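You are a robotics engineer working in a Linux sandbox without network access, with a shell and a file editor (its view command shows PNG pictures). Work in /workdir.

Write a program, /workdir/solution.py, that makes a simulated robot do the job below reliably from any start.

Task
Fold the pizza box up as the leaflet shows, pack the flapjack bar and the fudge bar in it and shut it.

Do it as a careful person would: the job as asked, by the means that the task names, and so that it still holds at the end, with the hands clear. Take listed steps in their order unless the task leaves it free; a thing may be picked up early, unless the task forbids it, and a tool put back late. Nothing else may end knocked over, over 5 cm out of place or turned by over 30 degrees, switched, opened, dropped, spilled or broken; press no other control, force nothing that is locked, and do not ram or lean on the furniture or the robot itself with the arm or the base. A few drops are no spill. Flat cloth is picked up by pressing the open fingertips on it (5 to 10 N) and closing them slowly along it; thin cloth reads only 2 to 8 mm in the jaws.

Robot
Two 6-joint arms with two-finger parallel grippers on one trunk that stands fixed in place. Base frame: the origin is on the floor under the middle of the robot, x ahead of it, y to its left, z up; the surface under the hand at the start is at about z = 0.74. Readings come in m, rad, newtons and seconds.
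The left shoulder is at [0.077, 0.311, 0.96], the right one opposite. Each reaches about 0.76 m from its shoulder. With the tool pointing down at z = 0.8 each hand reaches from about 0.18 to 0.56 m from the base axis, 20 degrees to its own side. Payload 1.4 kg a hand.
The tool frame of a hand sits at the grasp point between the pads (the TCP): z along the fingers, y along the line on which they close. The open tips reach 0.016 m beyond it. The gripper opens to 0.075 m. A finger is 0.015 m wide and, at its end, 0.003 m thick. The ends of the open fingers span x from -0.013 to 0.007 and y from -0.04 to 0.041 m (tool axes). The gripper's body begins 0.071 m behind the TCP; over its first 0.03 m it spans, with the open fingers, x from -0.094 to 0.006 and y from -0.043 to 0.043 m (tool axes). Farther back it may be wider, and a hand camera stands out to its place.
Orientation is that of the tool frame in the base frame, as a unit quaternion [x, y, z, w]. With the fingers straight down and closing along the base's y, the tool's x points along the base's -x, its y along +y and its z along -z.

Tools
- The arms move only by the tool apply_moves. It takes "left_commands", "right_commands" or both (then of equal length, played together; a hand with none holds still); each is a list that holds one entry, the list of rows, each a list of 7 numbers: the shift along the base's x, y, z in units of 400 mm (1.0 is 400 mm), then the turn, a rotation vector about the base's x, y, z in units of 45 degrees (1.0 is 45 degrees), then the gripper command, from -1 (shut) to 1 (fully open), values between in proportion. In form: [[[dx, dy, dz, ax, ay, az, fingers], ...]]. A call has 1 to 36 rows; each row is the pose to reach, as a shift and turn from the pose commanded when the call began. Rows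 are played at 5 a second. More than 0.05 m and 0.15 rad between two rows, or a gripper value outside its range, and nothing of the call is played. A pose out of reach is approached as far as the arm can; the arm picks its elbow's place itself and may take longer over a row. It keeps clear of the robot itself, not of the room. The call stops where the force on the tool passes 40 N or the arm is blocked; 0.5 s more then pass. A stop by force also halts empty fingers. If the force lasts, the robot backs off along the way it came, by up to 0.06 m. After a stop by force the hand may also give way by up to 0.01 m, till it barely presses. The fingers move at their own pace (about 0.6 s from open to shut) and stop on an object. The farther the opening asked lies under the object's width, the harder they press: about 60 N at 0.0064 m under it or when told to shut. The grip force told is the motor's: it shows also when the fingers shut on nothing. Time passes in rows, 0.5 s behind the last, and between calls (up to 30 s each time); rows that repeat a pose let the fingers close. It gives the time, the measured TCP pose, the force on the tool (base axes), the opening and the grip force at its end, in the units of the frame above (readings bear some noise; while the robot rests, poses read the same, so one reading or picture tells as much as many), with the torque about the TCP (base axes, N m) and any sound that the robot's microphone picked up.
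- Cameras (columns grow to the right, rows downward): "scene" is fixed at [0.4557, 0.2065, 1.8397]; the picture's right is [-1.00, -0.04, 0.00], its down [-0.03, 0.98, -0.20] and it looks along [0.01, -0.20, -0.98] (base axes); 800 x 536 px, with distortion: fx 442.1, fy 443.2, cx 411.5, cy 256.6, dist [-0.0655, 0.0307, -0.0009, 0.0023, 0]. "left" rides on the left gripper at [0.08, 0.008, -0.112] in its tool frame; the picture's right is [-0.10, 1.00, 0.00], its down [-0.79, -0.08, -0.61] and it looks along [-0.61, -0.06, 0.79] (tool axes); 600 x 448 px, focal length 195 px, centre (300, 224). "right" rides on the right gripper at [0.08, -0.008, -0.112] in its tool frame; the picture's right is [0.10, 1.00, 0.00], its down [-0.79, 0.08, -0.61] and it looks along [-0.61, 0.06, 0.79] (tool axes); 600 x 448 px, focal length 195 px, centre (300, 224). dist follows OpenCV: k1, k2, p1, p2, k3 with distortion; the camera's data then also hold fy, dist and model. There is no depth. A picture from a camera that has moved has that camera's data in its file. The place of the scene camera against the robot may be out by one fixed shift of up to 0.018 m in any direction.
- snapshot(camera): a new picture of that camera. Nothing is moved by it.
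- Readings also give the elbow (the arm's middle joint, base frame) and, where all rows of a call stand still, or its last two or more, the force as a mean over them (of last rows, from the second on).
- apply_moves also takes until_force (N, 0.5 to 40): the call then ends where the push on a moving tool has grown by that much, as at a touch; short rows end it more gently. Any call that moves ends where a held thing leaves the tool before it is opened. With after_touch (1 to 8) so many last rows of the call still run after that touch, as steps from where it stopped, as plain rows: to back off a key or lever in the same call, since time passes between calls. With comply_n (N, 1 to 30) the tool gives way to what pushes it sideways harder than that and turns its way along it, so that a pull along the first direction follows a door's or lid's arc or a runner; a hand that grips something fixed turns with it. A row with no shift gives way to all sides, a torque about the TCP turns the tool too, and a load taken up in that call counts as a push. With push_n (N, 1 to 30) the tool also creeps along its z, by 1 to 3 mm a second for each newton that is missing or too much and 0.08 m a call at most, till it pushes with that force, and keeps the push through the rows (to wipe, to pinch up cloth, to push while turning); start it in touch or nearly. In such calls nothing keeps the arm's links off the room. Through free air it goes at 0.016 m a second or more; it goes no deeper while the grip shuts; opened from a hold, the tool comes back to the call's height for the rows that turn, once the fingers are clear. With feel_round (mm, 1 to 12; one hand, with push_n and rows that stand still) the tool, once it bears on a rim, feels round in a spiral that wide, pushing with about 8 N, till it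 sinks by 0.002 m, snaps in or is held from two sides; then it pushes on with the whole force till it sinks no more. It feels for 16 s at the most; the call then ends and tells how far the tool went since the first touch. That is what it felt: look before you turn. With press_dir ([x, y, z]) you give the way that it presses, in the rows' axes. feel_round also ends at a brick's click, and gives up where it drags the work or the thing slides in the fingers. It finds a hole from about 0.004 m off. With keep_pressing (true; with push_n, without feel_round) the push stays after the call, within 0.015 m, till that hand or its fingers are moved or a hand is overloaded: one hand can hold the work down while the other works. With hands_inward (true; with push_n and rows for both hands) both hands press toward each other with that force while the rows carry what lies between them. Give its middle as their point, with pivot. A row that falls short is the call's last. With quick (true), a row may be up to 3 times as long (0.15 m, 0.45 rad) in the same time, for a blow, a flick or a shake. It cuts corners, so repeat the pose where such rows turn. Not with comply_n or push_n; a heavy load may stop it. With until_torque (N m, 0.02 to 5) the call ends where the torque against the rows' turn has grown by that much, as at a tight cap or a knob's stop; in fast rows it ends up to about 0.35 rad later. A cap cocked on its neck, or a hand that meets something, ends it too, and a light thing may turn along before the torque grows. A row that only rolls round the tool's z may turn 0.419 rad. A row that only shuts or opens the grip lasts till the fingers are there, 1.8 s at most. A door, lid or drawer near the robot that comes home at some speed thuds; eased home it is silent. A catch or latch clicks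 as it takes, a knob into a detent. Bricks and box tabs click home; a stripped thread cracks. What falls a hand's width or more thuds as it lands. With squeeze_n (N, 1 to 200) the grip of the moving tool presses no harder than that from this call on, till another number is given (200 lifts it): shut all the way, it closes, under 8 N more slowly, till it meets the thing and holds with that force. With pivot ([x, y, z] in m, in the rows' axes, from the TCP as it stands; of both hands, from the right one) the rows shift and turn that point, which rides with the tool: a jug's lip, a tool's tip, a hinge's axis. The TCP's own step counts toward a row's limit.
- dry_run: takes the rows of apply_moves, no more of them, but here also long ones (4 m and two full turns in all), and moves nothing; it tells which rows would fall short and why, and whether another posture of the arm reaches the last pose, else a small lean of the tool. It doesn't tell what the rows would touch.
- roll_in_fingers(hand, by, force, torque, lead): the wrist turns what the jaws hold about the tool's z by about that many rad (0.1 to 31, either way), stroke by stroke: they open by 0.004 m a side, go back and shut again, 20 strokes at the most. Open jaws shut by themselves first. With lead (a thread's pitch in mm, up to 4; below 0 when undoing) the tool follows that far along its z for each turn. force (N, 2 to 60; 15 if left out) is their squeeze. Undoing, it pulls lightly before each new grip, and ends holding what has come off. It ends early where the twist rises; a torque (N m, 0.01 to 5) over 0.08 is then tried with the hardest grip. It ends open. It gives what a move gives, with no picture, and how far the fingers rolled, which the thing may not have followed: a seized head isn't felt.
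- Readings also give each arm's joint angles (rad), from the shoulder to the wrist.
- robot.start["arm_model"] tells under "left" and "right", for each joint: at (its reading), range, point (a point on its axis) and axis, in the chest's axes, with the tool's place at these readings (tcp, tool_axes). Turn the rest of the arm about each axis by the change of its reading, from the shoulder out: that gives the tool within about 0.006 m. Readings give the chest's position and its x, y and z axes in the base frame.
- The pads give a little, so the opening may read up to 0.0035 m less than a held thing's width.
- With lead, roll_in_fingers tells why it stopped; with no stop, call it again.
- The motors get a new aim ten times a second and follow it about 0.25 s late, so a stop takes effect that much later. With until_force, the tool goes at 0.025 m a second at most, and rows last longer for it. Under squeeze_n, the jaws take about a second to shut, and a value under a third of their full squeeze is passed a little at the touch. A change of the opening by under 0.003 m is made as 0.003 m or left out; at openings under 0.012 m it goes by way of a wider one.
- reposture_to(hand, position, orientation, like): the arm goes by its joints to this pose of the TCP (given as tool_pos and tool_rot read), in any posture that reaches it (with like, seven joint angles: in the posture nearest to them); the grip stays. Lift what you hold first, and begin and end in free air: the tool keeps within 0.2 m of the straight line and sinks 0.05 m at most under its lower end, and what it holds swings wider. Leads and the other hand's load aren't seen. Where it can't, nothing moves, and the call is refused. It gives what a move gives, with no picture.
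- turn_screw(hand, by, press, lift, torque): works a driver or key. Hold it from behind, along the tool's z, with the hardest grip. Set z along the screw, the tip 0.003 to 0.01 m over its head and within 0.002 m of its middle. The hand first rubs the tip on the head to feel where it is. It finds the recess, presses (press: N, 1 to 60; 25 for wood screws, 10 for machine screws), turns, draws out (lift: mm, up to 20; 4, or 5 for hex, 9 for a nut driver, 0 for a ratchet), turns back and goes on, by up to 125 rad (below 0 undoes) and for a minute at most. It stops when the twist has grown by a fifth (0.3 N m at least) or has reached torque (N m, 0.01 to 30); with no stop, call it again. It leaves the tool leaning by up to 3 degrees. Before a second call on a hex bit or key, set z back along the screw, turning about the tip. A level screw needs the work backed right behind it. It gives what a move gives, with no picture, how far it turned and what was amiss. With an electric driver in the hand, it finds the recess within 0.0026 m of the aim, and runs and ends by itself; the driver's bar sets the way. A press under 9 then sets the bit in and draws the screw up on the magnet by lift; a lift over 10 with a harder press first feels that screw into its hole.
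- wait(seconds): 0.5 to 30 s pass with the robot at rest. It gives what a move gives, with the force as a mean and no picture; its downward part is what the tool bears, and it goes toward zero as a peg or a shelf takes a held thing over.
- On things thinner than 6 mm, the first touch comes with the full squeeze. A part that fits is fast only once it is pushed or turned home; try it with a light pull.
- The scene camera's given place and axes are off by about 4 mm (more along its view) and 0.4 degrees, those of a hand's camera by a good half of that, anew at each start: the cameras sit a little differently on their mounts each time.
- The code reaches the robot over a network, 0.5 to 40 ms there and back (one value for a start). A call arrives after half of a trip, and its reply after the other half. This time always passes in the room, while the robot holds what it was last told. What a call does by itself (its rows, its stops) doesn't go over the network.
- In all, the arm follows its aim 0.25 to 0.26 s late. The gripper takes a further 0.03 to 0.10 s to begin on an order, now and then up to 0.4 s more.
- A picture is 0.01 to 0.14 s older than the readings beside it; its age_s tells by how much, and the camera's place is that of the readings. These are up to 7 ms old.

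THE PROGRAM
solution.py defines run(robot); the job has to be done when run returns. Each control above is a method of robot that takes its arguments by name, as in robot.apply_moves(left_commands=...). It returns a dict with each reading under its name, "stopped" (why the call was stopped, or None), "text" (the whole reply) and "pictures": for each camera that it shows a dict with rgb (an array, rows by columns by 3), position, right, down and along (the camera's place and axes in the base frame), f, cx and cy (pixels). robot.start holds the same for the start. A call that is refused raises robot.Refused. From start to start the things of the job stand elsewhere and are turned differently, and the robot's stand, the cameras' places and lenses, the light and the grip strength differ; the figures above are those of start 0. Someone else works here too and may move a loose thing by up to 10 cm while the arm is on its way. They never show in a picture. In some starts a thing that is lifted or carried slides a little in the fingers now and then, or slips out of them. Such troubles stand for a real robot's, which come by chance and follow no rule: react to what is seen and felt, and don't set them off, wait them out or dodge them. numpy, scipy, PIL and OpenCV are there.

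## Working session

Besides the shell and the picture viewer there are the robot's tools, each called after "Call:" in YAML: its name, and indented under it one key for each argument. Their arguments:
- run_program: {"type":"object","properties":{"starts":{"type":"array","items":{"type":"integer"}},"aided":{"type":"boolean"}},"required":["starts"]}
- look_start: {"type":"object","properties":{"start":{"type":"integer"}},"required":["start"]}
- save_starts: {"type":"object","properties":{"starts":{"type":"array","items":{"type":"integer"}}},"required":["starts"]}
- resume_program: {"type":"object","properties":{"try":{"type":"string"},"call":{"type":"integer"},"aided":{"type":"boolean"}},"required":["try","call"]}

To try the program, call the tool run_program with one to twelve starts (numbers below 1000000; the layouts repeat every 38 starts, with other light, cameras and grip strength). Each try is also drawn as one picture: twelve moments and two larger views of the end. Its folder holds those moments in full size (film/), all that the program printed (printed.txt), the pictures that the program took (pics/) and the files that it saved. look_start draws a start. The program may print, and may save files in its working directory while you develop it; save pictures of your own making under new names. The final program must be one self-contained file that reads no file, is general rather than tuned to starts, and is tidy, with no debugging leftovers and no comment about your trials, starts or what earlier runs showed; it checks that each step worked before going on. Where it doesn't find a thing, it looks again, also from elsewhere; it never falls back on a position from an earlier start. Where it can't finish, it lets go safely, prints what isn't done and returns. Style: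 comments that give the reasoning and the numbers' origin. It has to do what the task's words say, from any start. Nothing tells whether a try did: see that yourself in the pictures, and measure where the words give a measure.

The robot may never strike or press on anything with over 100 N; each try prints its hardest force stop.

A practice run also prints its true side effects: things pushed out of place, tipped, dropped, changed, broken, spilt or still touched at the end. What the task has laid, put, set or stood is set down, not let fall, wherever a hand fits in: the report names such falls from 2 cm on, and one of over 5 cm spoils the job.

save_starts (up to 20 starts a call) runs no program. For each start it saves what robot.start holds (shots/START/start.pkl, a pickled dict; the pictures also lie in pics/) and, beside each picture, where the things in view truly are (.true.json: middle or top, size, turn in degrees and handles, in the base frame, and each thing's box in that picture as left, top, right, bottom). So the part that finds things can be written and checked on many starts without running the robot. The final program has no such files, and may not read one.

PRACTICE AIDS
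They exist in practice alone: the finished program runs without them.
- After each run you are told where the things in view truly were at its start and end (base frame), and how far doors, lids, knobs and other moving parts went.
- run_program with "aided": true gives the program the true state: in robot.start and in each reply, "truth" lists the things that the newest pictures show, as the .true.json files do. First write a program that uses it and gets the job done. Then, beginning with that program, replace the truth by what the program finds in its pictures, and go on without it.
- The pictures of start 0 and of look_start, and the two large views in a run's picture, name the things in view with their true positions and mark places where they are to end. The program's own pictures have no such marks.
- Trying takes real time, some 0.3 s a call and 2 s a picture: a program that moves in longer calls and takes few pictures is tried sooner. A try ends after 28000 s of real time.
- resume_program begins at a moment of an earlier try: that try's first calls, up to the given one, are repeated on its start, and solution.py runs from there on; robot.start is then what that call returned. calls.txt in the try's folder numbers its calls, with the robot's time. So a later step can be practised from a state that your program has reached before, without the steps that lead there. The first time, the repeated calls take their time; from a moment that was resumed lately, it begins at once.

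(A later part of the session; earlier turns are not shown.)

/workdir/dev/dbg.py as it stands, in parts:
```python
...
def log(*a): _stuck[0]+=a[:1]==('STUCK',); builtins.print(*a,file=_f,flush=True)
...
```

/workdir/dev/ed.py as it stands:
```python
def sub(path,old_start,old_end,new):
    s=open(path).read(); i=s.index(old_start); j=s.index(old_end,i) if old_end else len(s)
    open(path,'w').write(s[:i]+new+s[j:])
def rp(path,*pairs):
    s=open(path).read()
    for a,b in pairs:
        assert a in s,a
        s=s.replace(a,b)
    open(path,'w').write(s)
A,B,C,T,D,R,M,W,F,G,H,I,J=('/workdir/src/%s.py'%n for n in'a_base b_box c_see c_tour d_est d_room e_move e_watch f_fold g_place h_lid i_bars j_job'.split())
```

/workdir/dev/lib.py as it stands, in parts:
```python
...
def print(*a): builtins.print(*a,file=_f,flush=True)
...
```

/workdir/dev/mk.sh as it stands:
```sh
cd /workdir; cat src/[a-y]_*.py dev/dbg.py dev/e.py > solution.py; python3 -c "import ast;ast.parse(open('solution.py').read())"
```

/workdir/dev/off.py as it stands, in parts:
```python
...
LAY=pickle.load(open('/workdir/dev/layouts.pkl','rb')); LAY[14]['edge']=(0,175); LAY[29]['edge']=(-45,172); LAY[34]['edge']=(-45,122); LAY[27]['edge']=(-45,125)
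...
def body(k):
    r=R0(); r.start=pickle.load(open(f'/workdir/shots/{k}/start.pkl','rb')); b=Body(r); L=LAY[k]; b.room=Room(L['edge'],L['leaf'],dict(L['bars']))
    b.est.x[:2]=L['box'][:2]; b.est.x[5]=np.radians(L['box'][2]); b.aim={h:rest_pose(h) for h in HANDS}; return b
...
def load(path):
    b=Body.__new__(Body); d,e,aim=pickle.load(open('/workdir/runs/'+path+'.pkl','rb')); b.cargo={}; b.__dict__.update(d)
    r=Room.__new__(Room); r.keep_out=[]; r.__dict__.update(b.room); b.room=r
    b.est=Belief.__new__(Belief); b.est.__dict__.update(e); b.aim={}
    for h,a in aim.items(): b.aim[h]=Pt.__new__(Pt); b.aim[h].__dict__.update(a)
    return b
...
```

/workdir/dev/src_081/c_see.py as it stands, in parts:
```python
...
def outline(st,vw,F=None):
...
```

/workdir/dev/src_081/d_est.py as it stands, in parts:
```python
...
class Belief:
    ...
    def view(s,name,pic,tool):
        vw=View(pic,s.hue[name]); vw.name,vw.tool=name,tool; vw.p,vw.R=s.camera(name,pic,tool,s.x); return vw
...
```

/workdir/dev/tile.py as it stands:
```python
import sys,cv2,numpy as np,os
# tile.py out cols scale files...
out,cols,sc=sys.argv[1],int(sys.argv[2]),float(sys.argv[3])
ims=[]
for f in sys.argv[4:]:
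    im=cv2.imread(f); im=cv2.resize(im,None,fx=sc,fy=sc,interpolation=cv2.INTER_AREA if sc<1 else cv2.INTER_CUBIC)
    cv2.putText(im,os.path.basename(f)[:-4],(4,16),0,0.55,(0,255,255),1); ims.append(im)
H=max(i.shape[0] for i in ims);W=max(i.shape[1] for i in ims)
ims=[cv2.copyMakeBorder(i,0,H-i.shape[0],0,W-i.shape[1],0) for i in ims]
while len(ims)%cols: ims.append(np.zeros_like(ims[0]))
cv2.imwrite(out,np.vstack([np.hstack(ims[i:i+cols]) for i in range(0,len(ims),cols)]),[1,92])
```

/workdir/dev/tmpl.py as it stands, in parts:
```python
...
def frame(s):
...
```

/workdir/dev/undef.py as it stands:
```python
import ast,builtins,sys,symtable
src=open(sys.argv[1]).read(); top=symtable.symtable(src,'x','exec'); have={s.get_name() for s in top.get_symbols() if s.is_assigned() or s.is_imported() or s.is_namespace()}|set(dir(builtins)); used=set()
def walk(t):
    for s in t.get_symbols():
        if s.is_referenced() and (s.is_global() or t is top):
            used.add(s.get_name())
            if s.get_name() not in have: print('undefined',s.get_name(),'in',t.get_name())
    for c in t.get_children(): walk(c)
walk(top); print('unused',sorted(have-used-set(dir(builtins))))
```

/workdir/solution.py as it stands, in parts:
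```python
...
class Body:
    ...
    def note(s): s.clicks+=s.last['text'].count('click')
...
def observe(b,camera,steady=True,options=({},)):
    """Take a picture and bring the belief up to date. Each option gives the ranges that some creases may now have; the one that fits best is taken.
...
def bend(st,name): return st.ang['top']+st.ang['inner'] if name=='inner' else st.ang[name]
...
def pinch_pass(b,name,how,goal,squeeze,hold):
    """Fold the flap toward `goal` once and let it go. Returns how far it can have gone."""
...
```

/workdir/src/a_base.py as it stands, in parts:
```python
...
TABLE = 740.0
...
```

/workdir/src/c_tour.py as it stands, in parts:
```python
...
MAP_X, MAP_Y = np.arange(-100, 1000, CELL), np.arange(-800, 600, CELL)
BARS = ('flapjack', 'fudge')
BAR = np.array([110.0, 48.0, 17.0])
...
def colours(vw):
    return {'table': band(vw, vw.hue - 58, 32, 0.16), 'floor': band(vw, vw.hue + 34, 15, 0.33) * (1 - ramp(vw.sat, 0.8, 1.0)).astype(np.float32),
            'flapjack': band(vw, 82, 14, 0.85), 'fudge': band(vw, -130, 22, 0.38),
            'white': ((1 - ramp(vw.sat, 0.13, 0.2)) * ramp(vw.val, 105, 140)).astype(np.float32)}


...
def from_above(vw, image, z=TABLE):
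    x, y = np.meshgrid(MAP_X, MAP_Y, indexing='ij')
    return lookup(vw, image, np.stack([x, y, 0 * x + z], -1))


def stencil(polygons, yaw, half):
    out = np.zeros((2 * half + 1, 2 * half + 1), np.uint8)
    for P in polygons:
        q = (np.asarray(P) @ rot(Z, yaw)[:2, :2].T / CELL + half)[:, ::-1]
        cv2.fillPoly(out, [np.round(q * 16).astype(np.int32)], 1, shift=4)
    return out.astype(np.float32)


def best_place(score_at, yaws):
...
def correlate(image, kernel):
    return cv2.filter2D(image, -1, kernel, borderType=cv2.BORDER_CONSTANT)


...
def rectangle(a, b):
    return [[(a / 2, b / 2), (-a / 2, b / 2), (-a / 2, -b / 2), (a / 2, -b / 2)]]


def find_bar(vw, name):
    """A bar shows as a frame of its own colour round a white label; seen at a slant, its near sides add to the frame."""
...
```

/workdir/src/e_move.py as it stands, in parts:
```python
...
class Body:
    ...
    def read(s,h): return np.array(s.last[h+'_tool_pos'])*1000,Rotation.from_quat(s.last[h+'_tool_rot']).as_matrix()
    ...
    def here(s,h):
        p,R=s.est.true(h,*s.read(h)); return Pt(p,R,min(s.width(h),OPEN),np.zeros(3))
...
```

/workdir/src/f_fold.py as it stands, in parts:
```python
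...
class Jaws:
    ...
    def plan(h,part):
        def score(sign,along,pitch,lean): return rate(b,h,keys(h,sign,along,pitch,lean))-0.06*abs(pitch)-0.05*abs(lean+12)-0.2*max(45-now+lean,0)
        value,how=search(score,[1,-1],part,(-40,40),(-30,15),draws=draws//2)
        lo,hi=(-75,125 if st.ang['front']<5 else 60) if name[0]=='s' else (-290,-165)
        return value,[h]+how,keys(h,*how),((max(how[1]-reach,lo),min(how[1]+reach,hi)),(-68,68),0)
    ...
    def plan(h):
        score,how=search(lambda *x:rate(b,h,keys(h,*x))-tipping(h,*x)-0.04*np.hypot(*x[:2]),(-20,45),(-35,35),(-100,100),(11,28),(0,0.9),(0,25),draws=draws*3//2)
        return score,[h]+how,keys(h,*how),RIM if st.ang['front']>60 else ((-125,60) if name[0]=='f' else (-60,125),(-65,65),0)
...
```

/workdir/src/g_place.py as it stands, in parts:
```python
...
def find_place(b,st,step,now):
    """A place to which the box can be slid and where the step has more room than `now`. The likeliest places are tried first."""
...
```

```bash
cd /workdir; python3 - <<'E'
exec(open('/workdir/dev/ed.py').read())
rp(R,("""# link (upper arm, forearm, wrist), offset across it, offset along it from its far joint, radius
LINKS=np.array([(0,-10,-198,45),(0,-10,-132,45),(0,-10,-66,45),(0,-12,5,62),(1,-58,-240,55),(1,-47,-190,40),(1,-35,-145,33),(1,-24,-100,33),(1,-12,-55,37),(1,0,-3,48),
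                (2,-4,-54,46),(2,-8,0,31),(2,-44,7,28),(2,-70,-19,32),(2,-72,9,31)])
LINK_R=LINKS[:,3]""","""# link (upper arm, forearm, wrist), offsets across it, to its side and along it from its far joint, radius
LINKS=np.array([(0,-10,0,-198,45),(0,-10,0,-132,45),(0,-10,0,-66,45),(0,-12,0,5,62),(1,-58,0,-240,55),(1,-44,37,-211,47),(1,-44,-37,-211,47),(1,-47,0,-190,40),(1,-35,0,-145,33),
                (1,-24,0,-100,33),(1,-12,0,-55,37),(1,0,0,-3,48),(2,-4,0,-54,46),(2,-8,0,0,31),(2,-44,0,7,28),(2,-70,0,-19,32),(2,-72,0,9,31)])
LINK_R=LINKS[:,4]"""),("across[k]*LINKS[:,1:2]+along[k]*LINKS[:,2:3]","across[k]*LINKS[:,1:2]+ax[1]*LINKS[:,2:3]+along[k]*LINKS[:,3:4]"))
E
sed -n '/@33 /,$p' runs/091_start48/out.txt | cut -c1-200 | head -40; ls runs/091_start48/pics | tail -22 | tr '\n' ' '; cat dev/t45.py
```

```text
@33 1237.7
#pack the flapjack 0  t1238 cpu317
pack 8,8,8,8 -2,34,180 9 left -1,0,-14,5
bar 0.55 580,220,166 580,220,166 true 583,223,748,-15,0
    down l 219,-156,14 e 0,1,0 F 0,-1,1 w75/0 | lid=-1
    grip l 220,-155,13 e 1,2,0 F 0,3,1 w48/4 | 
lack 18
   !! row 10 (left hand): the held thing left the tool|os 
bar 0.26 148,156,50 true 539,170,748,-38,180
seek flapjack 0.31 536,168,140 true 539,170,748,-38,180
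seek flapjack 0.27 536,168,140 true 539,170,748,-38,180
seek flapjack 0.30 536,168,140 true 539,170,748,-38,180
seek flapjack 0.31 536,164,140 true 539,170,748,-38,180
seek flapjack 0.28 532,160,136 true 539,170,748,-38,180
STUCK the flapjack bar was not found
@34 1297.1
#pack the flapjack 0  t1297 cpu325
pack 7,8,8,8 -36,0,270 8 left -1,0,-21,3
bar 0.27 536,168,140 580,220,166 true 539,170,748,-38,180
seek flapjack 0.31 536,168,140 true 539,170,748,-38,180
seek flapjack 0.27 536,168,140 true 539,170,748,-38,180
seek flapjack 0.30 536,168,140 true 539,170,748,-38,180
seek flapjack 0.28 536,172,140 true 539,170,748,-38,180
seek flapjack 0.02 524,152,116 true 539,170,748,-38,180
STUCK the flapjack bar was not found
@35 1337.4
#pack the flapjack 0  t1337 cpu332
pack 8,8,8,8 -2,-34,360 8 left -1,-1,-12,-5
bar 0.24 536,172,140 580,220,166 true 539,170,748,-38,180
seek flapjack 0.31 536,168,140 true 539,170,748,-38,180
seek flapjack 0.27 536,168,140 true 539,170,748,-38,180
seek flapjack 0.30 536,168,140 true 539,170,748,-38,180
seek flapjack 0.26 540,168,140 true 539,170,748,-38,180
seek flapjack 0.29 536,156,136 true 539,170,748,-38,180
STUCK the flapjack bar was not found
@36 1378.2
#pack the flapjack 0  t1378 cpu339
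pack 7,8,8,8 -36,0,270 8 left -1,2,-18,3
bar 0.27 536,168,140 580,220,166 true 539,170,748,-38,180
seek flapjack 0.31 536,168,140 true 539,170,748,-38,180
635_scene.json 635_scene.png 638_scene.json 638_scene.png 641_scene.json 641_scene.png 643_left.json 643_left.png 646_left.json 646_left.png 650_left.json 650_left.png 652_scene.json 652_scene.png 655_scene.json 655_scene.png 658_scene.json 658_scene.png 660_left.json 660_left.png 663_left.json 663_left.png exec(open('/workdir/dev/off.py').read())
import re
from PIL import Image
new=find_bar; ns={}; exec(open('/workdir/dev/src_081/c_tour.py').read(),dict(globals()),ns); src=open('/workdir/dev/src_081/c_tour.py').read(); exec(src[src.index('def find_bar'):src.index('def find_edge')]); old=find_bar
for k,ck,files,true in((21,2,['023_right','025_scene'],(703,18,25)),(28,34,['622_right'],(671,-215,40)),(28,33,['607_left'],(619,184,137))):
    b=load('083_start%d/ck_%d'%(k,ck)); s0=pickle.load(open(f'/workdir/shots/{k}/start.pkl','rb'))
    for f in files:
        cam=f.split('_')[1]; pic=json.load(open(f'/workdir/runs/083_start{k}/pics/{f}.json')); pic['rgb']=np.array(Image.open(f'/workdir/runs/083_start{k}/pics/{f}.png').convert('RGB')); tool=None
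        if cam!='scene':
            p0,R0_=cam_of(s0['pictures'][cam]); tp=np.array(s0[cam+'_tool_pos']); tR=Rotation.from_quat(s0[cam+'_tool_rot']).as_matrix(); p,R=cam_of(pic); Rt=R@R0_.T@tR; tool=((p-Rt@tR.T@(p0-tp))*1000,Rt)
        vw=b.est.view(cam,pic,tool); n='flapjack' if '607' in f else 'fudge'; t=time.time(); r=new(vw,n)
        print(f,np.round(old(vw,n)[0],2),I(old(vw,n)[1:]),'new %.2f'%r[0],I(r[1:]),true,'el %.2f'%unit([*true[:2],TABLE]-vw.p)[2])
```

```bash
cd /workdir; ls runs/091_start48/pics/*.png | tail -32 | head -12 | tr '\n' ' '; F=$(ls runs/091_start48/pics/*.png | tail -32 | head -6); python3 dev/tile.py view/a.jpg 3 0.8 $F
```

```text
runs/091_start48/pics/569_right.png runs/091_start48/pics/573_left.png runs/091_start48/pics/582_left.png runs/091_start48/pics/584_scene.png runs/091_start48/pics/587_scene.png runs/091_start48/pics/590_scene.png runs/091_start48/pics/592_left.png runs/091_start48/pics/595_left.png runs/091_start48/pics/599_left.png runs/091_start48/pics/601_scene.png runs/091_start48/pics/604_scene.png runs/091_start48/pics/607_scene.png 
```

View /workdir/view/a.jpg

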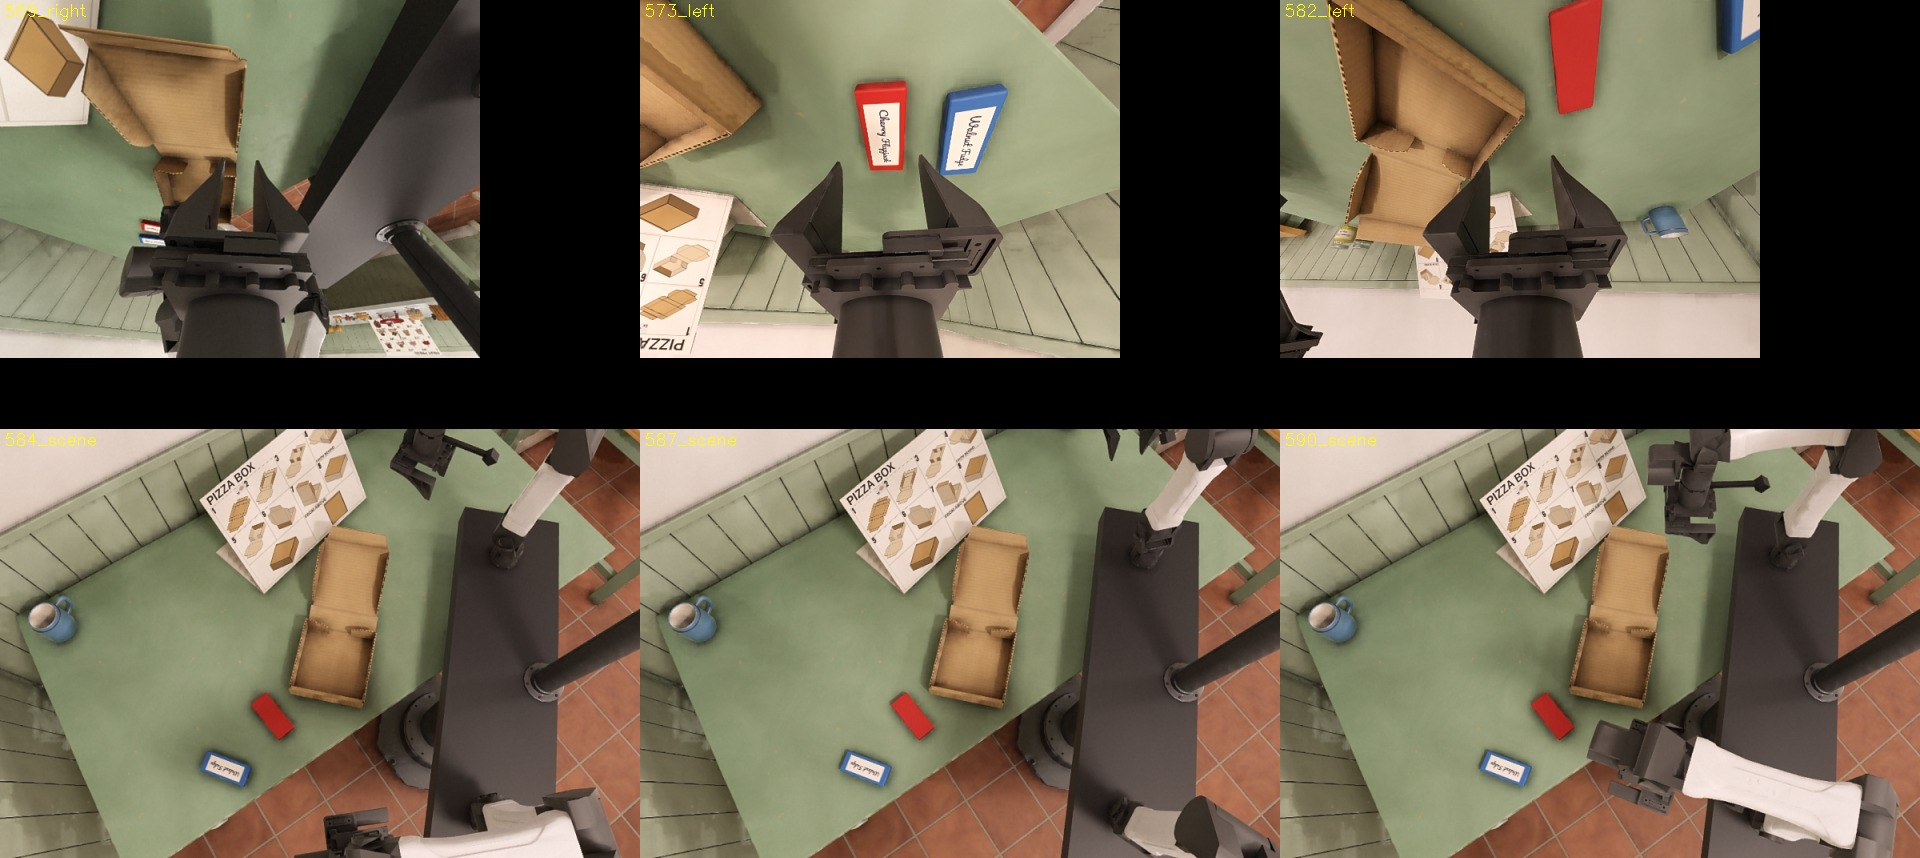

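```bash
cd /workdir; cat > dev/t54.py <<'E'
exec(open('/workdir/dev/off.py').read())
from PIL import Image
def plain(vw,name,mask=None):
    own=from_above(vw,colours(vw)[name],TABLE+BAR[2])
    if mask is not None:
        x,y=np.meshgrid(MAP_X,MAP_Y,indexing='ij'); own=own*(np.hypot(x-mask[0],y-mask[1])>75)
    def score(yaw):
        whole,wider=(stencil(rectangle(BAR[0]+m,BAR[1]+m),yaw,30) for m in(0,30)); return correlate(own,(whole-0.7*(wider-whole))/whole.sum())
    return best_place(score,np.arange(0,180,10))
for k in LAY:
    try: b=body(k)
    except FileNotFoundError: continue
    s0=b.robot.start; out=[]
    for cam in('scene','left'):
        vw=b.est.view(cam,s0['pictures'][cam],None if cam=='scene' else b.read(cam))
        for n in BARS: r=plain(vw,n,b.room.bars[n]); out.append('%.2f'%r[0])
    print(k,*out,end=' | ')
b=load('091_start48/ck_34')
for f in('584_scene','590_scene'):
    pic=json.load(open(f'/workdir/runs/091_start48/pics/{f}.json')); pic['rgb']=np.array(Image.open(f'/workdir/runs/091_start48/pics/{f}.png').convert('RGB'))
    vw=b.est.view('scene',pic,None); print(plain(vw,'flapjack'),plain(vw,'fudge'),find_bar(vw,'fudge'))
E
python3 dev/t54.py
```

```text
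0 0.00 0.00 0.01 0.00 | 1 0.00 0.00 0.00 0.02 | 2 0.00 0.00 0.00 0.00 | 3 0.00 0.00 0.00 0.08 | 4 0.00 0.00 0.00 0.00 | 5 0.00 0.07 0.18 0.00 | 6 0.00 0.03 0.15 0.03 | 8 0.00 0.00 0.24 0.00 | 9 0.00 0.00 0.04 0.04 | 10 0.00 0.00 0.00 0.00 | 11 0.00 0.00 0.03 0.05 | 12 0.00 0.00 0.09 0.00 | 13 0.00 0.00 0.00 0.07 | 14 0.00 0.00 0.00 0.13 | 15 0.00 0.00 0.22 0.23 | 16 0.00 0.00 0.00 0.01 | 17 0.00 0.06 0.00 0.02 | 18 0.00 0.00 0.00 0.11 | 19 0.00 0.00 0.19 0.25 | 20 0.00 0.00 0.00 0.22 | 21 0.00 0.00 0.00 0.05 | 22 0.00 0.00 0.00 0.05 | 23 0.00 0.00 0.00 0.03 | 24 0.00 0.00 0.00 0.03 | 25 0.00 0.00 0.00 0.00 | 26 0.00 0.03 0.00 0.00 | 27 0.00 0.00 0.06 0.02 | 28 0.00 0.00 0.02 0.07 | 29 0.00 0.00 0.06 0.00 | 30 0.00 0.00 0.00 0.00 | 31 0.00 0.00 0.25 0.32 | 32 0.00 0.00 0.02 0.00 | 33 0.00 0.00 0.00 0.00 | 34 0.00 0.00 0.00 0.14 | 35 0.00 0.00 0.02 0.02 | 36 0.00 0.00 0.02 0.21 | 37 0.00 0.34 0.00 0.08 | (0.915693461894989, np.float64(536.0), np.float64(168.0), 140.0) (0.2657465934753418, np.float64(612.0), np.float64(304.0), 170.0) (0.5859096050262451, np.float64(616.0), np.float64(304.0), 174.0)
(0.9158775806427002, np.float64(536.0), np.float64(168.0), 140.0) (0.2535674273967743, np.float64(612.0), np.float64(304.0), 170.0) (0.5653053522109985, np.float64(616.0), np.float64(304.0), 174.0)
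```

```bash
cd /workdir; python3 - <<'E'
exec(open('/workdir/dev/ed.py').read())
rp(T,('''    """A bar shows as a frame of its own colour round a white label; seen at a slant, its near sides add to the frame."""''','''    """A bar shows as a frame of its own colour round a white label, or, upside down, all in its colour.
    Seen at a slant, its near sides add to the outline."""'''),
("""        return np.minimum(correlate(own, (2 * frame - label - 0.7 * (wider - whole)) / frame.sum()) / 2,
                          correlate(white, label / label.sum()) + 0.5)""","""        labelled = np.minimum(correlate(own, (2 * frame - label - 0.7 * (wider - whole)) / frame.sum()) / 2,
                              correlate(white, label / label.sum()) + 0.5)
        return np.maximum(labelled, 0.6 * correlate(own, (whole - 0.7 * (wider - whole)) / whole.sum()))"""))
rp(J,("""    if plan[0]<step.good and b.tries['shift for '+step.name]<2:
        log(step.name,'only %.0f'%plan[0]); b.tries['shift for '+step.name]+=1; place=find_place(b,st,step,plan[0])
""","""    barred=step.unease and b.setbacks[step.name]>=2
    if barred or plan[0]<step.good and b.tries['shift for '+step.name]<2:
        log(step.name,'only %.0f'%plan[0]); b.tries['shift for '+step.name]+=1; b.setbacks[step.name]=0; place=find_place(b,st,step,min(plan[0],step.good)-7 if barred else plan[0])
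"""),("""    step.do(b,plan)
def do_job""","""    b.setbacks[step.name]+=1; step.do(b,plan); b.setbacks[step.name]=0
def do_job"""),("Plan the step, move the box first if that gives the hands more room, and do it.","Plan the step and do it. The box is moved first if that gives the hands more room, or if the step has twice been broken off here."))
rp(M,("s.tries=Counter();","s.tries=Counter(); s.setbacks=Counter();"))
rp('/workdir/dev/dbg.py',("b.cleared=set(); b.__dict__","b.cleared=set(); b.setbacks=Counter(); b.__dict__"))
E
grep -n "^#\|STUCK\|!! row" runs/091_start41/out.txt | cut -c1-130 | awk '/!! row/{n++; if(n>0)print; next}{print}' | tail -60
```

```text
9:#clear away the flapjack 0  t29 cpu7
18:#clear away the flapjack 0  t57 cpu17
20:#clear away the fudge 0  t61 cpu18
31:#clear away the fudge 0  t90 cpu27
41:#clear away the fudge 0  t123 cpu38
43:#pinch side+ 6:r,1,-5,-40  t123 cpu40
45:   !! row 15 (right hand):  limit at 41 N (the readings a 
46:   !! row 3 (right hand):  limit at 42 N (the readings ar 
47:   !! row 3 (right hand):  limit at 41 N (the readings ar 
50:   !! row 8 (right hand):  limit at 47 N (the readings ar 
51:   !! row 3 (right hand):  limit at 49 N (the readings ar 
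52:   !! row 3 (right hand):  limit at 50 N (the readings ar 
55:   !! row 11 (right hand):  limit at 40 N (the readings a 
56:   !! row 4 (right hand):  limit at 43 N (the readings ar 
57:   !! row 4 (right hand):  limit at 41 N (the readings ar 
60:   !! row 9 (right hand):  limit at 45 N (the readings ar 
61:   !! row 4 (right hand):  limit at 44 N (the readings ar 
62:   !! row 4 (right hand):  limit at 40 N (the readings ar 
65:   !! row 10 (right hand):  limit at 44 N (the readings a 
66:   !! row 5 (right hand):  limit at 42 N (the readings ar 
67:   !! row 5 (right hand):  limit at 41 N (the readings ar 
79:#pinch side+ 7:r,1,-1,-36  t187 cpu46
81:   !! row 11 (right hand):  limit at 43 N (the readings a 
82:   !! row 4 (right hand):  limit at 40 N (the readings ar 
88:   !! row 36 (right hand): the held thing left the tool|o 
100:#pinch side- 12:r,-1,-57,0  t253 cpu53
107:#pinch side- 11:r,-1,-60,-5  t271 cpu55
110:   !! row 16 (right hand): the held thing left the tool|o 
114:#pinch side- 11:r,-1,-65,-9  t288 cpu56
123:#crease side+ 14:l,-1,48,0,-12 hold -62,-26,0,5,21,30 t335 cpu62
134:#crease side- 14:r,-1,-42,0,3 hold 68,34,0,19,-14,52 t368 cpu67
144:#turn bear+ 6:r,-6,21,-61,16,0,4 hold 68,34,0,19,-14,52 t404 cpu76
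152:#turn bear- 10:r,21,20,-69,15,0,9 hold 68,34,0,19,-14,52 t432 cpu83
160:#turn fear+ 11:l,26,-29,62,17,0,6 hold -39,1,0,1,0,10 t460 cpu94
171:#turn fear- 9:l,41,-20,79,18,0,1 hold -39,1,0,1,0,10 t509 cpu101
187:#pinch inner 8:r,1,3,-12  t562 cpu110
197:#true side+ 12:l,-1,52,-5,-17 hold -58,4,0,11,24,32 t605 cpu118
208:#true side- 13:r,-1,11,-14,10 hold 121,17,0,11,-14,50 t642 cpu126
216:#true side- 13:r,1,-26,0,4 hold 46,20,0,25,9,23 t667 cpu130
233:#roll the front 9:l,1,45,-20,-40 hold -31,-1,0,17,8,-14 t748 cpu165
248:   !! row 1 (left hand): the held thing left the tool|ose 
253:   !! row 5 (left hand): the held thing left the tool|ose 
273:#pinch wing+ 13:r,1,-245,-1  t846 cpu173
284:#pinch wing- 13:r,-1,-246,0  t909 cpu176
294:#crease wing+ 14:l,-1,-240,0,-11 hold -200,-33,0,8,20,24 t950 cpu183
302:#crease wing- 14:r,-1,-276,0,-12 hold -287,32,0,14,-5,-74 t982 cpu187
318:#true bear- 11:r,-1,4,87,13,0,20 hold 89,1,52,3,-11,46 t1033 cpu199
328:#true bear- 8:r,35,4,-59,13,0,10 hold 89,-41,52,16,-15,38 t1079 cpu206
336:#pinch flap 12:r,-1,42,0  t1110 cpu208
346:#raise the back 12:r,w,1,137,12,-15 hold 26,-7,0,14,-7,-19 t1155 cpu215
358:#pack the flapjack 0  t1197 cpu218
368:#pack the fudge 0  t1228 cpu223
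378:#shut the lid 13:r,-1,0,-14,-40 hold 89,1,52,11,-21,50 t1251 cpu231
399:#check the lid 0  t1310 cpu233
```

```bash
cd /workdir; sed -n '41,112p;378,410p' runs/091_start41/out.txt | grep -v '!! row' | cut -c1-170; ls runs/091_start41/v00*.jpg | tr '\n' ' '
```

```text
#clear away the fudge 0  t123 cpu38
@6 122.7
#pinch side+ 6:r,1,-5,-40  t123 cpu40
  v6r  0.89/92  
    catch r -4,110,18 e 0,0,0 F 0,0,1 w45/0 | B513,-235,59
  v7r  0.92/118  
    catch r -12,119,17 e 0,0,0 F 1,0,-1 w66/0 | 
  v8r  0.92/117  
    catch r -10,114,18 e 0,0,0 F 1,-1,1 w52/0 | B520,-231,59
  v9r  0.91/113  
    catch r -9,115,17 e 0,0,0 F 0,0,1 w55/0 | B525,-230,58
  v10r  0.94/114  
    catch r -9,113,17 e 0,0,0 F -1,2,2 w52/3 | B531,-231,58
  v11r  0.91/114  
@7 172.2
pinch side+ only -11
  places 1 best 7
slide 538,-232,57 -> 500,-215,57 14 right -64,0,5,2,-8
  v12r  0.91/229  
    on r -70,2,0 e -8,0,-1 F 1,-4,11 w0/40 | 
    dragged r -66,38,1 e 6,-30,0 F 0,-7,9 w0/40 | B513,-214,58
  v13r  0.93/230  
@8 186.6
#pinch side+ 7:r,1,-1,-36  t187 cpu46
  v14r  0.92/112  
    catch r -5,116,-4 e -5,3,-3 F -8,7,33 w52/14 | B512,-209,58
    d1 50,46,53 r -3,87,-1 e -3,-1,3 F 4,2,24 w49/15 | side+=48
  v15r  0.90/92 side+=21 
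    d18 70,34,58 r -4,79,-3 e -4,11,0 F 3,-3,22 w46/10 | side+=63
  v16r  0.90/114 side+=33 
    d23 145,46,16 r -6,69,-4 e -5,5,1 F 2,0,20 w8/0 | side+=134 B516,-211,57
  v17r  0.92/113 side+=76 
@9 236.3
pinch side- only 2
  places 1 best 12
shift 521,-209,57 -> 425,-110,75 4:s,r,1,-1,-1,0 side+ 1
  v18r  0.92/158  
    grasp r 3,92,30 e 4,-4,-7 F 0,1,1 w3/14 | side+=73 B521,-214,57
    there r 0,221,30 e 2,-4,-6 F 2,-1,2 w3/14 | B424,-120,74
  v19r  0.91/143  
@10 252.8
#pinch side- 12:r,-1,-57,0  t253 cpu53
  v20r  0.96/157  
    catch r -57,-105,-3 e -1,1,-2 F 1,-4,26 w56/16 | 
    d4 50,45,55 r -59,-78,-12 e -3,1,-8 F -2,10,30 w34/0 | B430,-120,73
  v21r  0.89/125 B436,-122,74 ERR side-:10~5
  v22r  0.92/145  
@11 271.3
#pinch side- 11:r,-1,-60,-5  t271 cpu55
  v23r  0.93/162  
    catch r -60,-105,-3 e 1,3,-2 F 0,-4,27 w56/16 | 
    d4 50,43,55 r -59,-94,28 e 0,0,0 F -1,3,1 w35/0 | side-=18 B443,-122,74
  v24r  0.94/138  
#shut the lid 13:r,-1,0,-14,-40 hold 89,1,52,11,-21,50 t1251 cpu231
  v113l  0.79/172  ERR flap:77~2
    hold l 91,2,54 e 1,0,-1 F 0,1,15 w3/0 | 
  v114r  0.55/51  ERR flap:77~2
    under r -292,1,42 e 1,1,-2 F 1,0,0 w0/39 | 
    40 r -249,1,110 e 2,1,2 F -1,-2,-2 w0/40 | back=40
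    70 r -157,1,172 e 2,1,-1 F -2,-2,0 w0/39 | back=66 lid=5
    110 r -70,-2,137 e -4,-2,1 F -3,-1,1 w0/40 | back=90 lid=15
    130.0 r -43,-1,117 e -1,-1,1 F -1,-4,3 w0/40 | lid=37
    154 r -20,-1,92 e 0,0,2 F -2,0,2 w0/39 | lid=61
tuck 13:1,0,-11
  v115l  0.90/148  
    on l 110,1,100 e 1,1,1 F 1,6,-1 w0/42 | 
    0.5 l 85,1,81 e 0,1,-1 F 3,3,1 w0/42 | flap=83
    1 l 61,1,73 e 1,1,-3 F 4,1,-1 w0/42 | flap=115
    set l 61,1,74 e 0,1,-2 F 5,3,-2 w0/42 | 
    in l 76,5,61 e 0,8,-5 F 1,0,-1 w0/42 | lid=80 flap=112
    in r -16,-2,68 e -2,-3,1 F -2,2,8 w0/39 | 
    deeper8 9 r -16,-2,64 e -2,-3,3 F -3,2,10 w0/40 | lid=82 flap=109
    home r -15,-3,51 e -2,-3,0 F -3,2,13 w0/39 | lid=92 flap=89 side-=90 bear-=100
@39 1309.6
#check the lid 0  t1310 cpu233
  v116r none 0.00/0 back=88 
0,216,209
  v117r none 0.00/0 bear-=93 ERR bear-:98~2
-203,19,233
lid [('22555', '2,0,1'), ('20531', '-4,-2,3'), ('17522', '-8,-3,5'), ('16282', '-9,-7,5'), ('16571', '-16,13,-7'), ('11605', '-11,15,4'), ('-3024', '25,25,7')]
runs/091_start41/v001_scene.jpg runs/091_start41/v002_left.jpg runs/091_start41/v003_left.jpg runs/091_start41/v004_right.jpg runs/091_start41/v005_right.jpg runs/091_start41/v006_right.jpg runs/091_start41/v007_right.jpg runs/091_start41/v008_right.jpg runs/091_start41/v009_right.jpg 
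```

```bash
cd /workdir; python3 - <<'E'
exec(open('/workdir/dev/ed.py').read())
rp(M,("    def note(s): s.clicks+=s.last['text'].count('click')","    def note(s): s.clicks+=s.last['text'].count('click'); s.overloads+='limit' in(s.last['stopped'] or'')"),("s.cargo={}; s.clicks=0","s.cargo={}; s.clicks=s.overloads=0"))
rp(F,("def pinch_pass(b,name,how,goal,squeeze,hold):","def pinch_pass(b,name,how,goal,squeeze,hold,firmness):"),("press=24 if low else 21","press=firmness*(24 if low else 21)"),
("st=observe(b,h)\n    for _ in range(5):\n        now=bend(st,name)","st=observe(b,h); overloads=b.overloads\n    for _ in range(5):\n        now=bend(st,name); firmness=max(1-0.06*(b.overloads-overloads),0.65)"),
("min(goal,most),squeeze,hold)","min(goal,most),squeeze,hold,firmness)"))
rp('/workdir/dev/dbg.py',("b.setbacks=Counter();","b.setbacks=Counter(); b.overloads=0;"))
E
: > dev/e.py; sh dev/mk.sh; python3 dev/undef.py solution.py
```

```text
unused ['I1', 'box_state', 'finger', 'only', 'run']
```

Call:
run_program:
  starts: [47,48,39,51,55,60,54,56,57,61,62,63]
  aided: true

```text
start 47: the program ran to its end; ended at 1190 s after 516 calls; force stops 1, the hardest at 40 N; side effects: none; picture: runs/093_start47/film.png
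truly, at the start (base frame, m): pizza box middle [0.403, -0.129, 0.741], turned 116.0 degrees; flapjack bar middle [0.57, 0.179, 0.748], turned 94.0 degrees; pizza box inside top [0.401, -0.129, 0.743], turned 116.0 degrees; fudge bar middle [0.67, 0.077, 0.748], turned 99.0 degrees; pizza box back wall middle [0.296, -0.181, 0.741], turned to -0.0 degrees (shut 90.0, open 0.0); pizza box left back ear middle [0.347, -0.282, 0.741], turned to 0.0 degrees (shut 90.0, open 0.0); pizza box left side middle [0.453, -0.23, 0.741], turned to 0.0 degrees (shut 90.0, open 0.0); pizza box right back ear middle [0.247, -0.079, 0.741], turned to 0.0 degrees (shut 90.0, open 0.0); pizza box lid middle [0.195, -0.231, 0.741], turned to 0.0 degrees (shut 90.0, open 0.0); pizza box right side middle [0.352, -0.027, 0.741], turned to 0.0 degrees (shut 90.0, open 0.0); pizza box left lid wing middle [0.238, -0.325, 0.741], turned to 0.0 degrees (shut 90.0, open 0.0); pizza box right lid wing middle [0.147, -0.14, 0.741], turned to 0.0 degrees (shut 90.0, open 0.0); pizza box front wall middle [0.509, -0.076, 0.741], turned to -0.0 degrees (shut 90.0, open 0.0); pizza box left front ear middle [0.558, -0.178, 0.741], turned to -0.0 degrees (shut 90.0, open 0.0); pizza box wall top middle [0.535, -0.063, 0.741], turned to -0.0 degrees (shut 90.0, open 0.0); pizza box right front ear middle [0.458, 0.025, 0.741], turned to -0.0 degrees (shut 90.0, open 0.0)
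truly, at the end (base frame, m): pizza box middle [0.437, -0.003, 0.741], turned 179.0 degrees; flapjack bar middle [0.434, -0.038, 0.751], turned 178.0 degrees; pizza box inside top [0.437, -0.004, 0.743], turned 179.0 degrees; fudge bar middle [0.445, 0.028, 0.751], turned 177.0 degrees; pizza box right back ear middle [0.378, -0.09, 0.768], turned to 89.5 degrees (shut 90.0, open 0.0); pizza box wall top middle [0.439, 0.086, 0.795], turned to 89.5 degrees (shut 90.0, open 0.0); pizza box back wall middle [0.435, -0.095, 0.768], turned to 87.6 degrees (shut 90.0, open 0.0); pizza box front wall middle [0.439, 0.089, 0.768], turned to 89.5 degrees (shut 90.0, open 0.0); pizza box lid flap middle [0.439, 0.078, 0.775], turned to 88.0 degrees (shut 90.0, open 0.0); pizza box inner wall middle [0.439, 0.082, 0.768], turned to 89.7 degrees (shut 90.0, open 0.0); pizza box right lid wing middle [0.355, -0.004, 0.775], turned to 90.5 degrees (shut 90.0, open 0.0); pizza box right side middle [0.35, -0.001, 0.768], turned to 89.6 degrees (shut 90.0, open 0.0); pizza box lid middle [0.437, -0.01, 0.796], turned to 91.6 degrees (shut 90.0, open 0.0)
truly, parts that move: pizza box back wall turns from 90 (shut) to 0 (open) degrees: -0 at the start, -1 to 90.6 on the way, 87.6 at the end; pizza box left back ear turns from 90 (shut) to 0 (open) degrees: 0 at the start, -16.5 to 160.1 on the way, 89.5 at the end; pizza box left side turns from 90 (shut) to 0 (open) degrees: 0 at the start, 0 to 142.3 on the way, 89.6 at the end; pizza box right back ear turns from 90 (shut) to 0 (open) degrees: 0 at the start, -7.4 to 159.3 on the way, 89.5 at the end; pizza box lid turns from 90 (shut) to 0 (open) degrees: 0 at the start, -15 to 93.4 on the way, 91.6 at the end; pizza box right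 side turns from 90 (shut) to 0 (open) degrees: 0 at the start, 0 to 138.2 on the way, 89.6 at the end; pizza box left lid wing turns from 90 (shut) to 0 (open) degrees: 0 at the start, 0 to 153.7 on the way, 88.4 at the end; pizza box right lid wing turns from 90 (shut) to 0 (open) degrees: 0 at the start, 0 to 157.1 on the way, 90.5 at the end
The box is folded, packed and shut.

start 48: the program ran to its end; ended at 1462 s after 680 calls; force stops 1, the hardest at 40 N; side effects: none; picture: runs/093_start48/film.png
truly, at the start (base frame, m): pizza box middle [0.351, -0.053, 0.741], turned 160.0 degrees; flapjack bar middle [0.584, 0.187, 0.748], turned -2.0 degrees; pizza box inside top [0.35, -0.054, 0.743], turned 160.0 degrees; fudge bar middle [0.717, 0.048, 0.748], turned -7.0 degrees; pizza box right back ear middle [0.205, -0.126, 0.741], turned to 0.0 degrees (shut 90.0, open 0.0); pizza box right side middle [0.244, -0.015, 0.741], turned to 0.0 degrees (shut 90.0, open 0.0); pizza box back wall middle [0.311, -0.164, 0.741], turned to -0.0 degrees (shut 90.0, open 0.0); pizza box right lid wing middle [0.175, -0.24, 0.741], turned to 0.0 degrees (shut 90.0, open 0.0); pizza box lid middle [0.273, -0.271, 0.741], turned to 0.0 degrees (shut 90.0, open 0.0); pizza box right front ear middle [0.283, 0.096, 0.741], turned to -0.0 degrees (shut 90.0, open 0.0); pizza box left back ear middle [0.418, -0.201, 0.741], turned to 0.0 degrees (shut 90.0, open 0.0); pizza box front wall middle [0.39, 0.059, 0.741], turned to -0.0 degrees (shut 90.0, open 0.0); pizza box left side middle [0.457, -0.091, 0.741], turned to 0.0 degrees (shut 90.0, open 0.0); pizza box wall top middle [0.4, 0.087, 0.741], turned to -0.0 degrees (shut 90.0, open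 0.0); pizza box left lid wing middle [0.369, -0.308, 0.741], turned to 0.0 degrees (shut 90.0, open 0.0); pizza box inner wall middle [0.41, 0.115, 0.741], turned to -0.0 degrees (shut 90.0, open 0.0)
truly, at the end (base frame, m): pizza box middle [0.427, 0.032, 0.741], turned 179.0 degrees; flapjack bar middle [0.431, -0.007, 0.751], turned 0.0 degrees; pizza box inside top [0.427, 0.03, 0.743], turned 179.0 degrees; fudge bar middle [0.431, 0.068, 0.751], turned 0.0 degrees; pizza box wall top middle [0.429, 0.12, 0.795], turned to 81.5 degrees (shut 90.0, open 0.0); pizza box front wall middle [0.429, 0.124, 0.768], turned to 89.5 degrees (shut 90.0, open 0.0); leaflet middle [0.608, -0.368, 0.873], turned -122.0 degrees; pizza box inner wall middle [0.429, 0.116, 0.769], turned to 97.6 degrees (shut 90.0, open 0.0); pizza box lid flap middle [0.429, 0.112, 0.766], turned to 86.3 degrees (shut 90.0, open 0.0); pizza box right back ear middle [0.368, -0.055, 0.768], turned to 90.8 degrees (shut 90.0, open 0.0); pizza box back wall middle [0.425, -0.06, 0.768], turned to 88.5 degrees (shut 90.0, open 0.0); pizza box right side middle [0.34, 0.034, 0.768], turned to 89.6 degrees (shut 90.0, open 0.0); pizza box right lid wing middle [0.345, 0.03, 0.77], turned to 90.5 degrees (shut 90.0, open 0.0); pizza box lid middle [0.427, 0.025, 0.791], turned to 93.7 degrees (shut 90.0, open 0.0)
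truly, parts that move: pizza box right back ear turns from 90 (shut) to 0 (open) degrees: 0 at the start, -13.7 to 166.4 on the way, 90.8 at the end; pizza box right side turns from 90 (shut) to 0 (open) degrees: 0 at the start, 0 to 141.3 on the way, 89.6 at the end; pizza box back wall turns from 90 (shut) to 0 (open) degrees: -0 at the start, -1.3 to 90.6 on the way, 88.5 at the end; pizza box right lid wing turns from 90 (shut) to 0 (open) degrees: 0 at the start, 0 to 160.4 on the way, 90.5 at the end; pizza box lid turns from 90 (shut) to 0 (open) degrees: 0 at the start, -2.1 to 93.7 on the way, 93.7 at the end; pizza box right front ear turns from 90 (shut) to 0 (open) degrees: -0 at the start, -13.7 to 145.5 on the way, 89.6 at the end; pizza box left back ear turns from 90 (shut) to 0 (open) degrees: 0 at the start, -11.4 to 172 on the way, 90.7 at the end; pizza box front wall turns from 90 (shut) to 0 (open) degrees: -0 at the start, -0.1 to 92.4 on the way, 89.5 at the end
The box is folded, packed and shut.

start 39: the program ran to its end; ended at 1438 s after 621 calls; force stops 0; side effects: none; picture: runs/093_start39/film.png
truly, at the start (base frame, m): pizza box middle [0.388, -0.151, 0.741], turned 156.0 degrees; flapjack bar middle [0.337, 0.07, 0.748], turned -144.0 degrees; pizza box inside top [0.388, -0.152, 0.743], turned 156.0 degrees; fudge bar middle [0.563, 0.134, 0.748], turned 123.0 degrees; pizza box back wall middle [0.34, -0.259, 0.741], turned to -0.0 degrees (shut 90.0, open 0.0); pizza box right side middle [0.285, -0.104, 0.741], turned to 0.0 degrees (shut 90.0, open 0.0); pizza box right back ear middle [0.237, -0.212, 0.741], turned to 0.0 degrees (shut 90.0, open 0.0); pizza box left side middle [0.492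, -0.197, 0.741], turned to -0.0 degrees (shut 90.0, open 0.0); pizza box front wall middle [0.437, -0.043, 0.741], turned to -0.0 degrees (shut 90.0, open 0.0); pizza box left back ear middle [0.443, -0.304, 0.741], turned to 0.0 degrees (shut 90.0, open 0.0); pizza box right front ear middle [0.333, 0.003, 0.741], turned to -0.0 degrees (shut 90.0, open 0.0); pizza box wall top middle [0.449, -0.015, 0.741], turned to -0.0 degrees (shut 90.0, open 0.0); pizza box lid middle [0.294, -0.362, 0.741], turned to 0.0 degrees (shut 90.0, open 0.0); pizza box left front ear middle [0.54, -0.09, 0.741], turned to -0.0 degrees (shut 90.0, open 0.0); pizza box inner wall middle [0.461, 0.012, 0.741], turned to -0.0 degrees (shut 90.0, open 0.0); pizza box right lid wing middle [0.199, -0.323, 0.741], turned to 0.0 degrees (shut 90.0, open 0.0)
truly, at the end (base frame, m): pizza box middle [0.454, -0.019, 0.741], turned 179.0 degrees; flapjack bar middle [0.456, -0.056, 0.751], turned 178.0 degrees; pizza box inside top [0.454, -0.021, 0.743], turned 179.0 degrees; fudge bar middle [0.455, 0.014, 0.751], turned -179.0 degrees; pizza box right back ear middle [0.395, -0.106, 0.768], turned to 89.6 degrees (shut 90.0, open 0.0); pizza box back wall middle [0.452, -0.111, 0.768], turned to 90.0 degrees (shut 90.0, open 0.0); pizza box wall top middle [0.455, 0.07, 0.795], turned to 79.4 degrees (shut 90.0, open 0.0); pizza box front wall middle [0.455, 0.073, 0.768], turned to 89.6 degrees (shut 90.0, open 0.0); pizza box inner wall middle [0.455, 0.066, 0.77], turned to 99.7 degrees (shut 90.0, open 0.0); pizza box lid flap middle [0.455, 0.062, 0.766], turned to 88.0 degrees (shut 90.0, open 0.0); pizza box right lid wing middle [0.371, -0.02, 0.77], turned to 89.3 degrees (shut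 90.0, open 0.0); pizza box right side middle [0.367, -0.018, 0.768], turned to 89.5 degrees (shut 90.0, open 0.0); pizza box lid middle [0.453, -0.024, 0.791], turned to 92.2 degrees (shut 90.0, open 0.0)
truly, parts that move: pizza box back wall turns from 90 (shut) to 0 (open) degrees: -0 at the start, -0.8 to 90.5 on the way, 90 at the end; pizza box right side turns from 90 (shut) to 0 (open) degrees: 0 at the start, 0 to 143.1 on the way, 89.5 at the end; pizza box right back ear turns from 90 (shut) to 0 (open) degrees: 0 at the start, -18.9 to 158.6 on the way, 89.6 at the end; pizza box left side turns from 90 (shut) to 0 (open) degrees: -0 at the start, -0 to 139.3 on the way, 89.5 at the end; pizza box front wall turns from 90 (shut) to 0 (open) degrees: -0 at the start, -0.4 to 95.9 on the way, 89.6 at the end; pizza box left back ear turns from 90 (shut) to 0 (open) degrees: 0 at the start, -9.7 to 160.5 on the way, 89.6 at the end; pizza box right front ear turns from 90 (shut) to 0 (open) degrees: -0 at the start, -18.9 to 148.6 on the way, 89.6 at the end; pizza box wall top turns from 90 (shut) to 0 (open) degrees: -0 at the start, -0 to 80.9 on the way, 79.4 at the end
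The box is folded, packed and shut.

start 51: the program ran to its end; ended at 1371 s after 609 calls; force stops 1, the hardest at 40 N; side effects: none; picture: runs/093_start51/film.png
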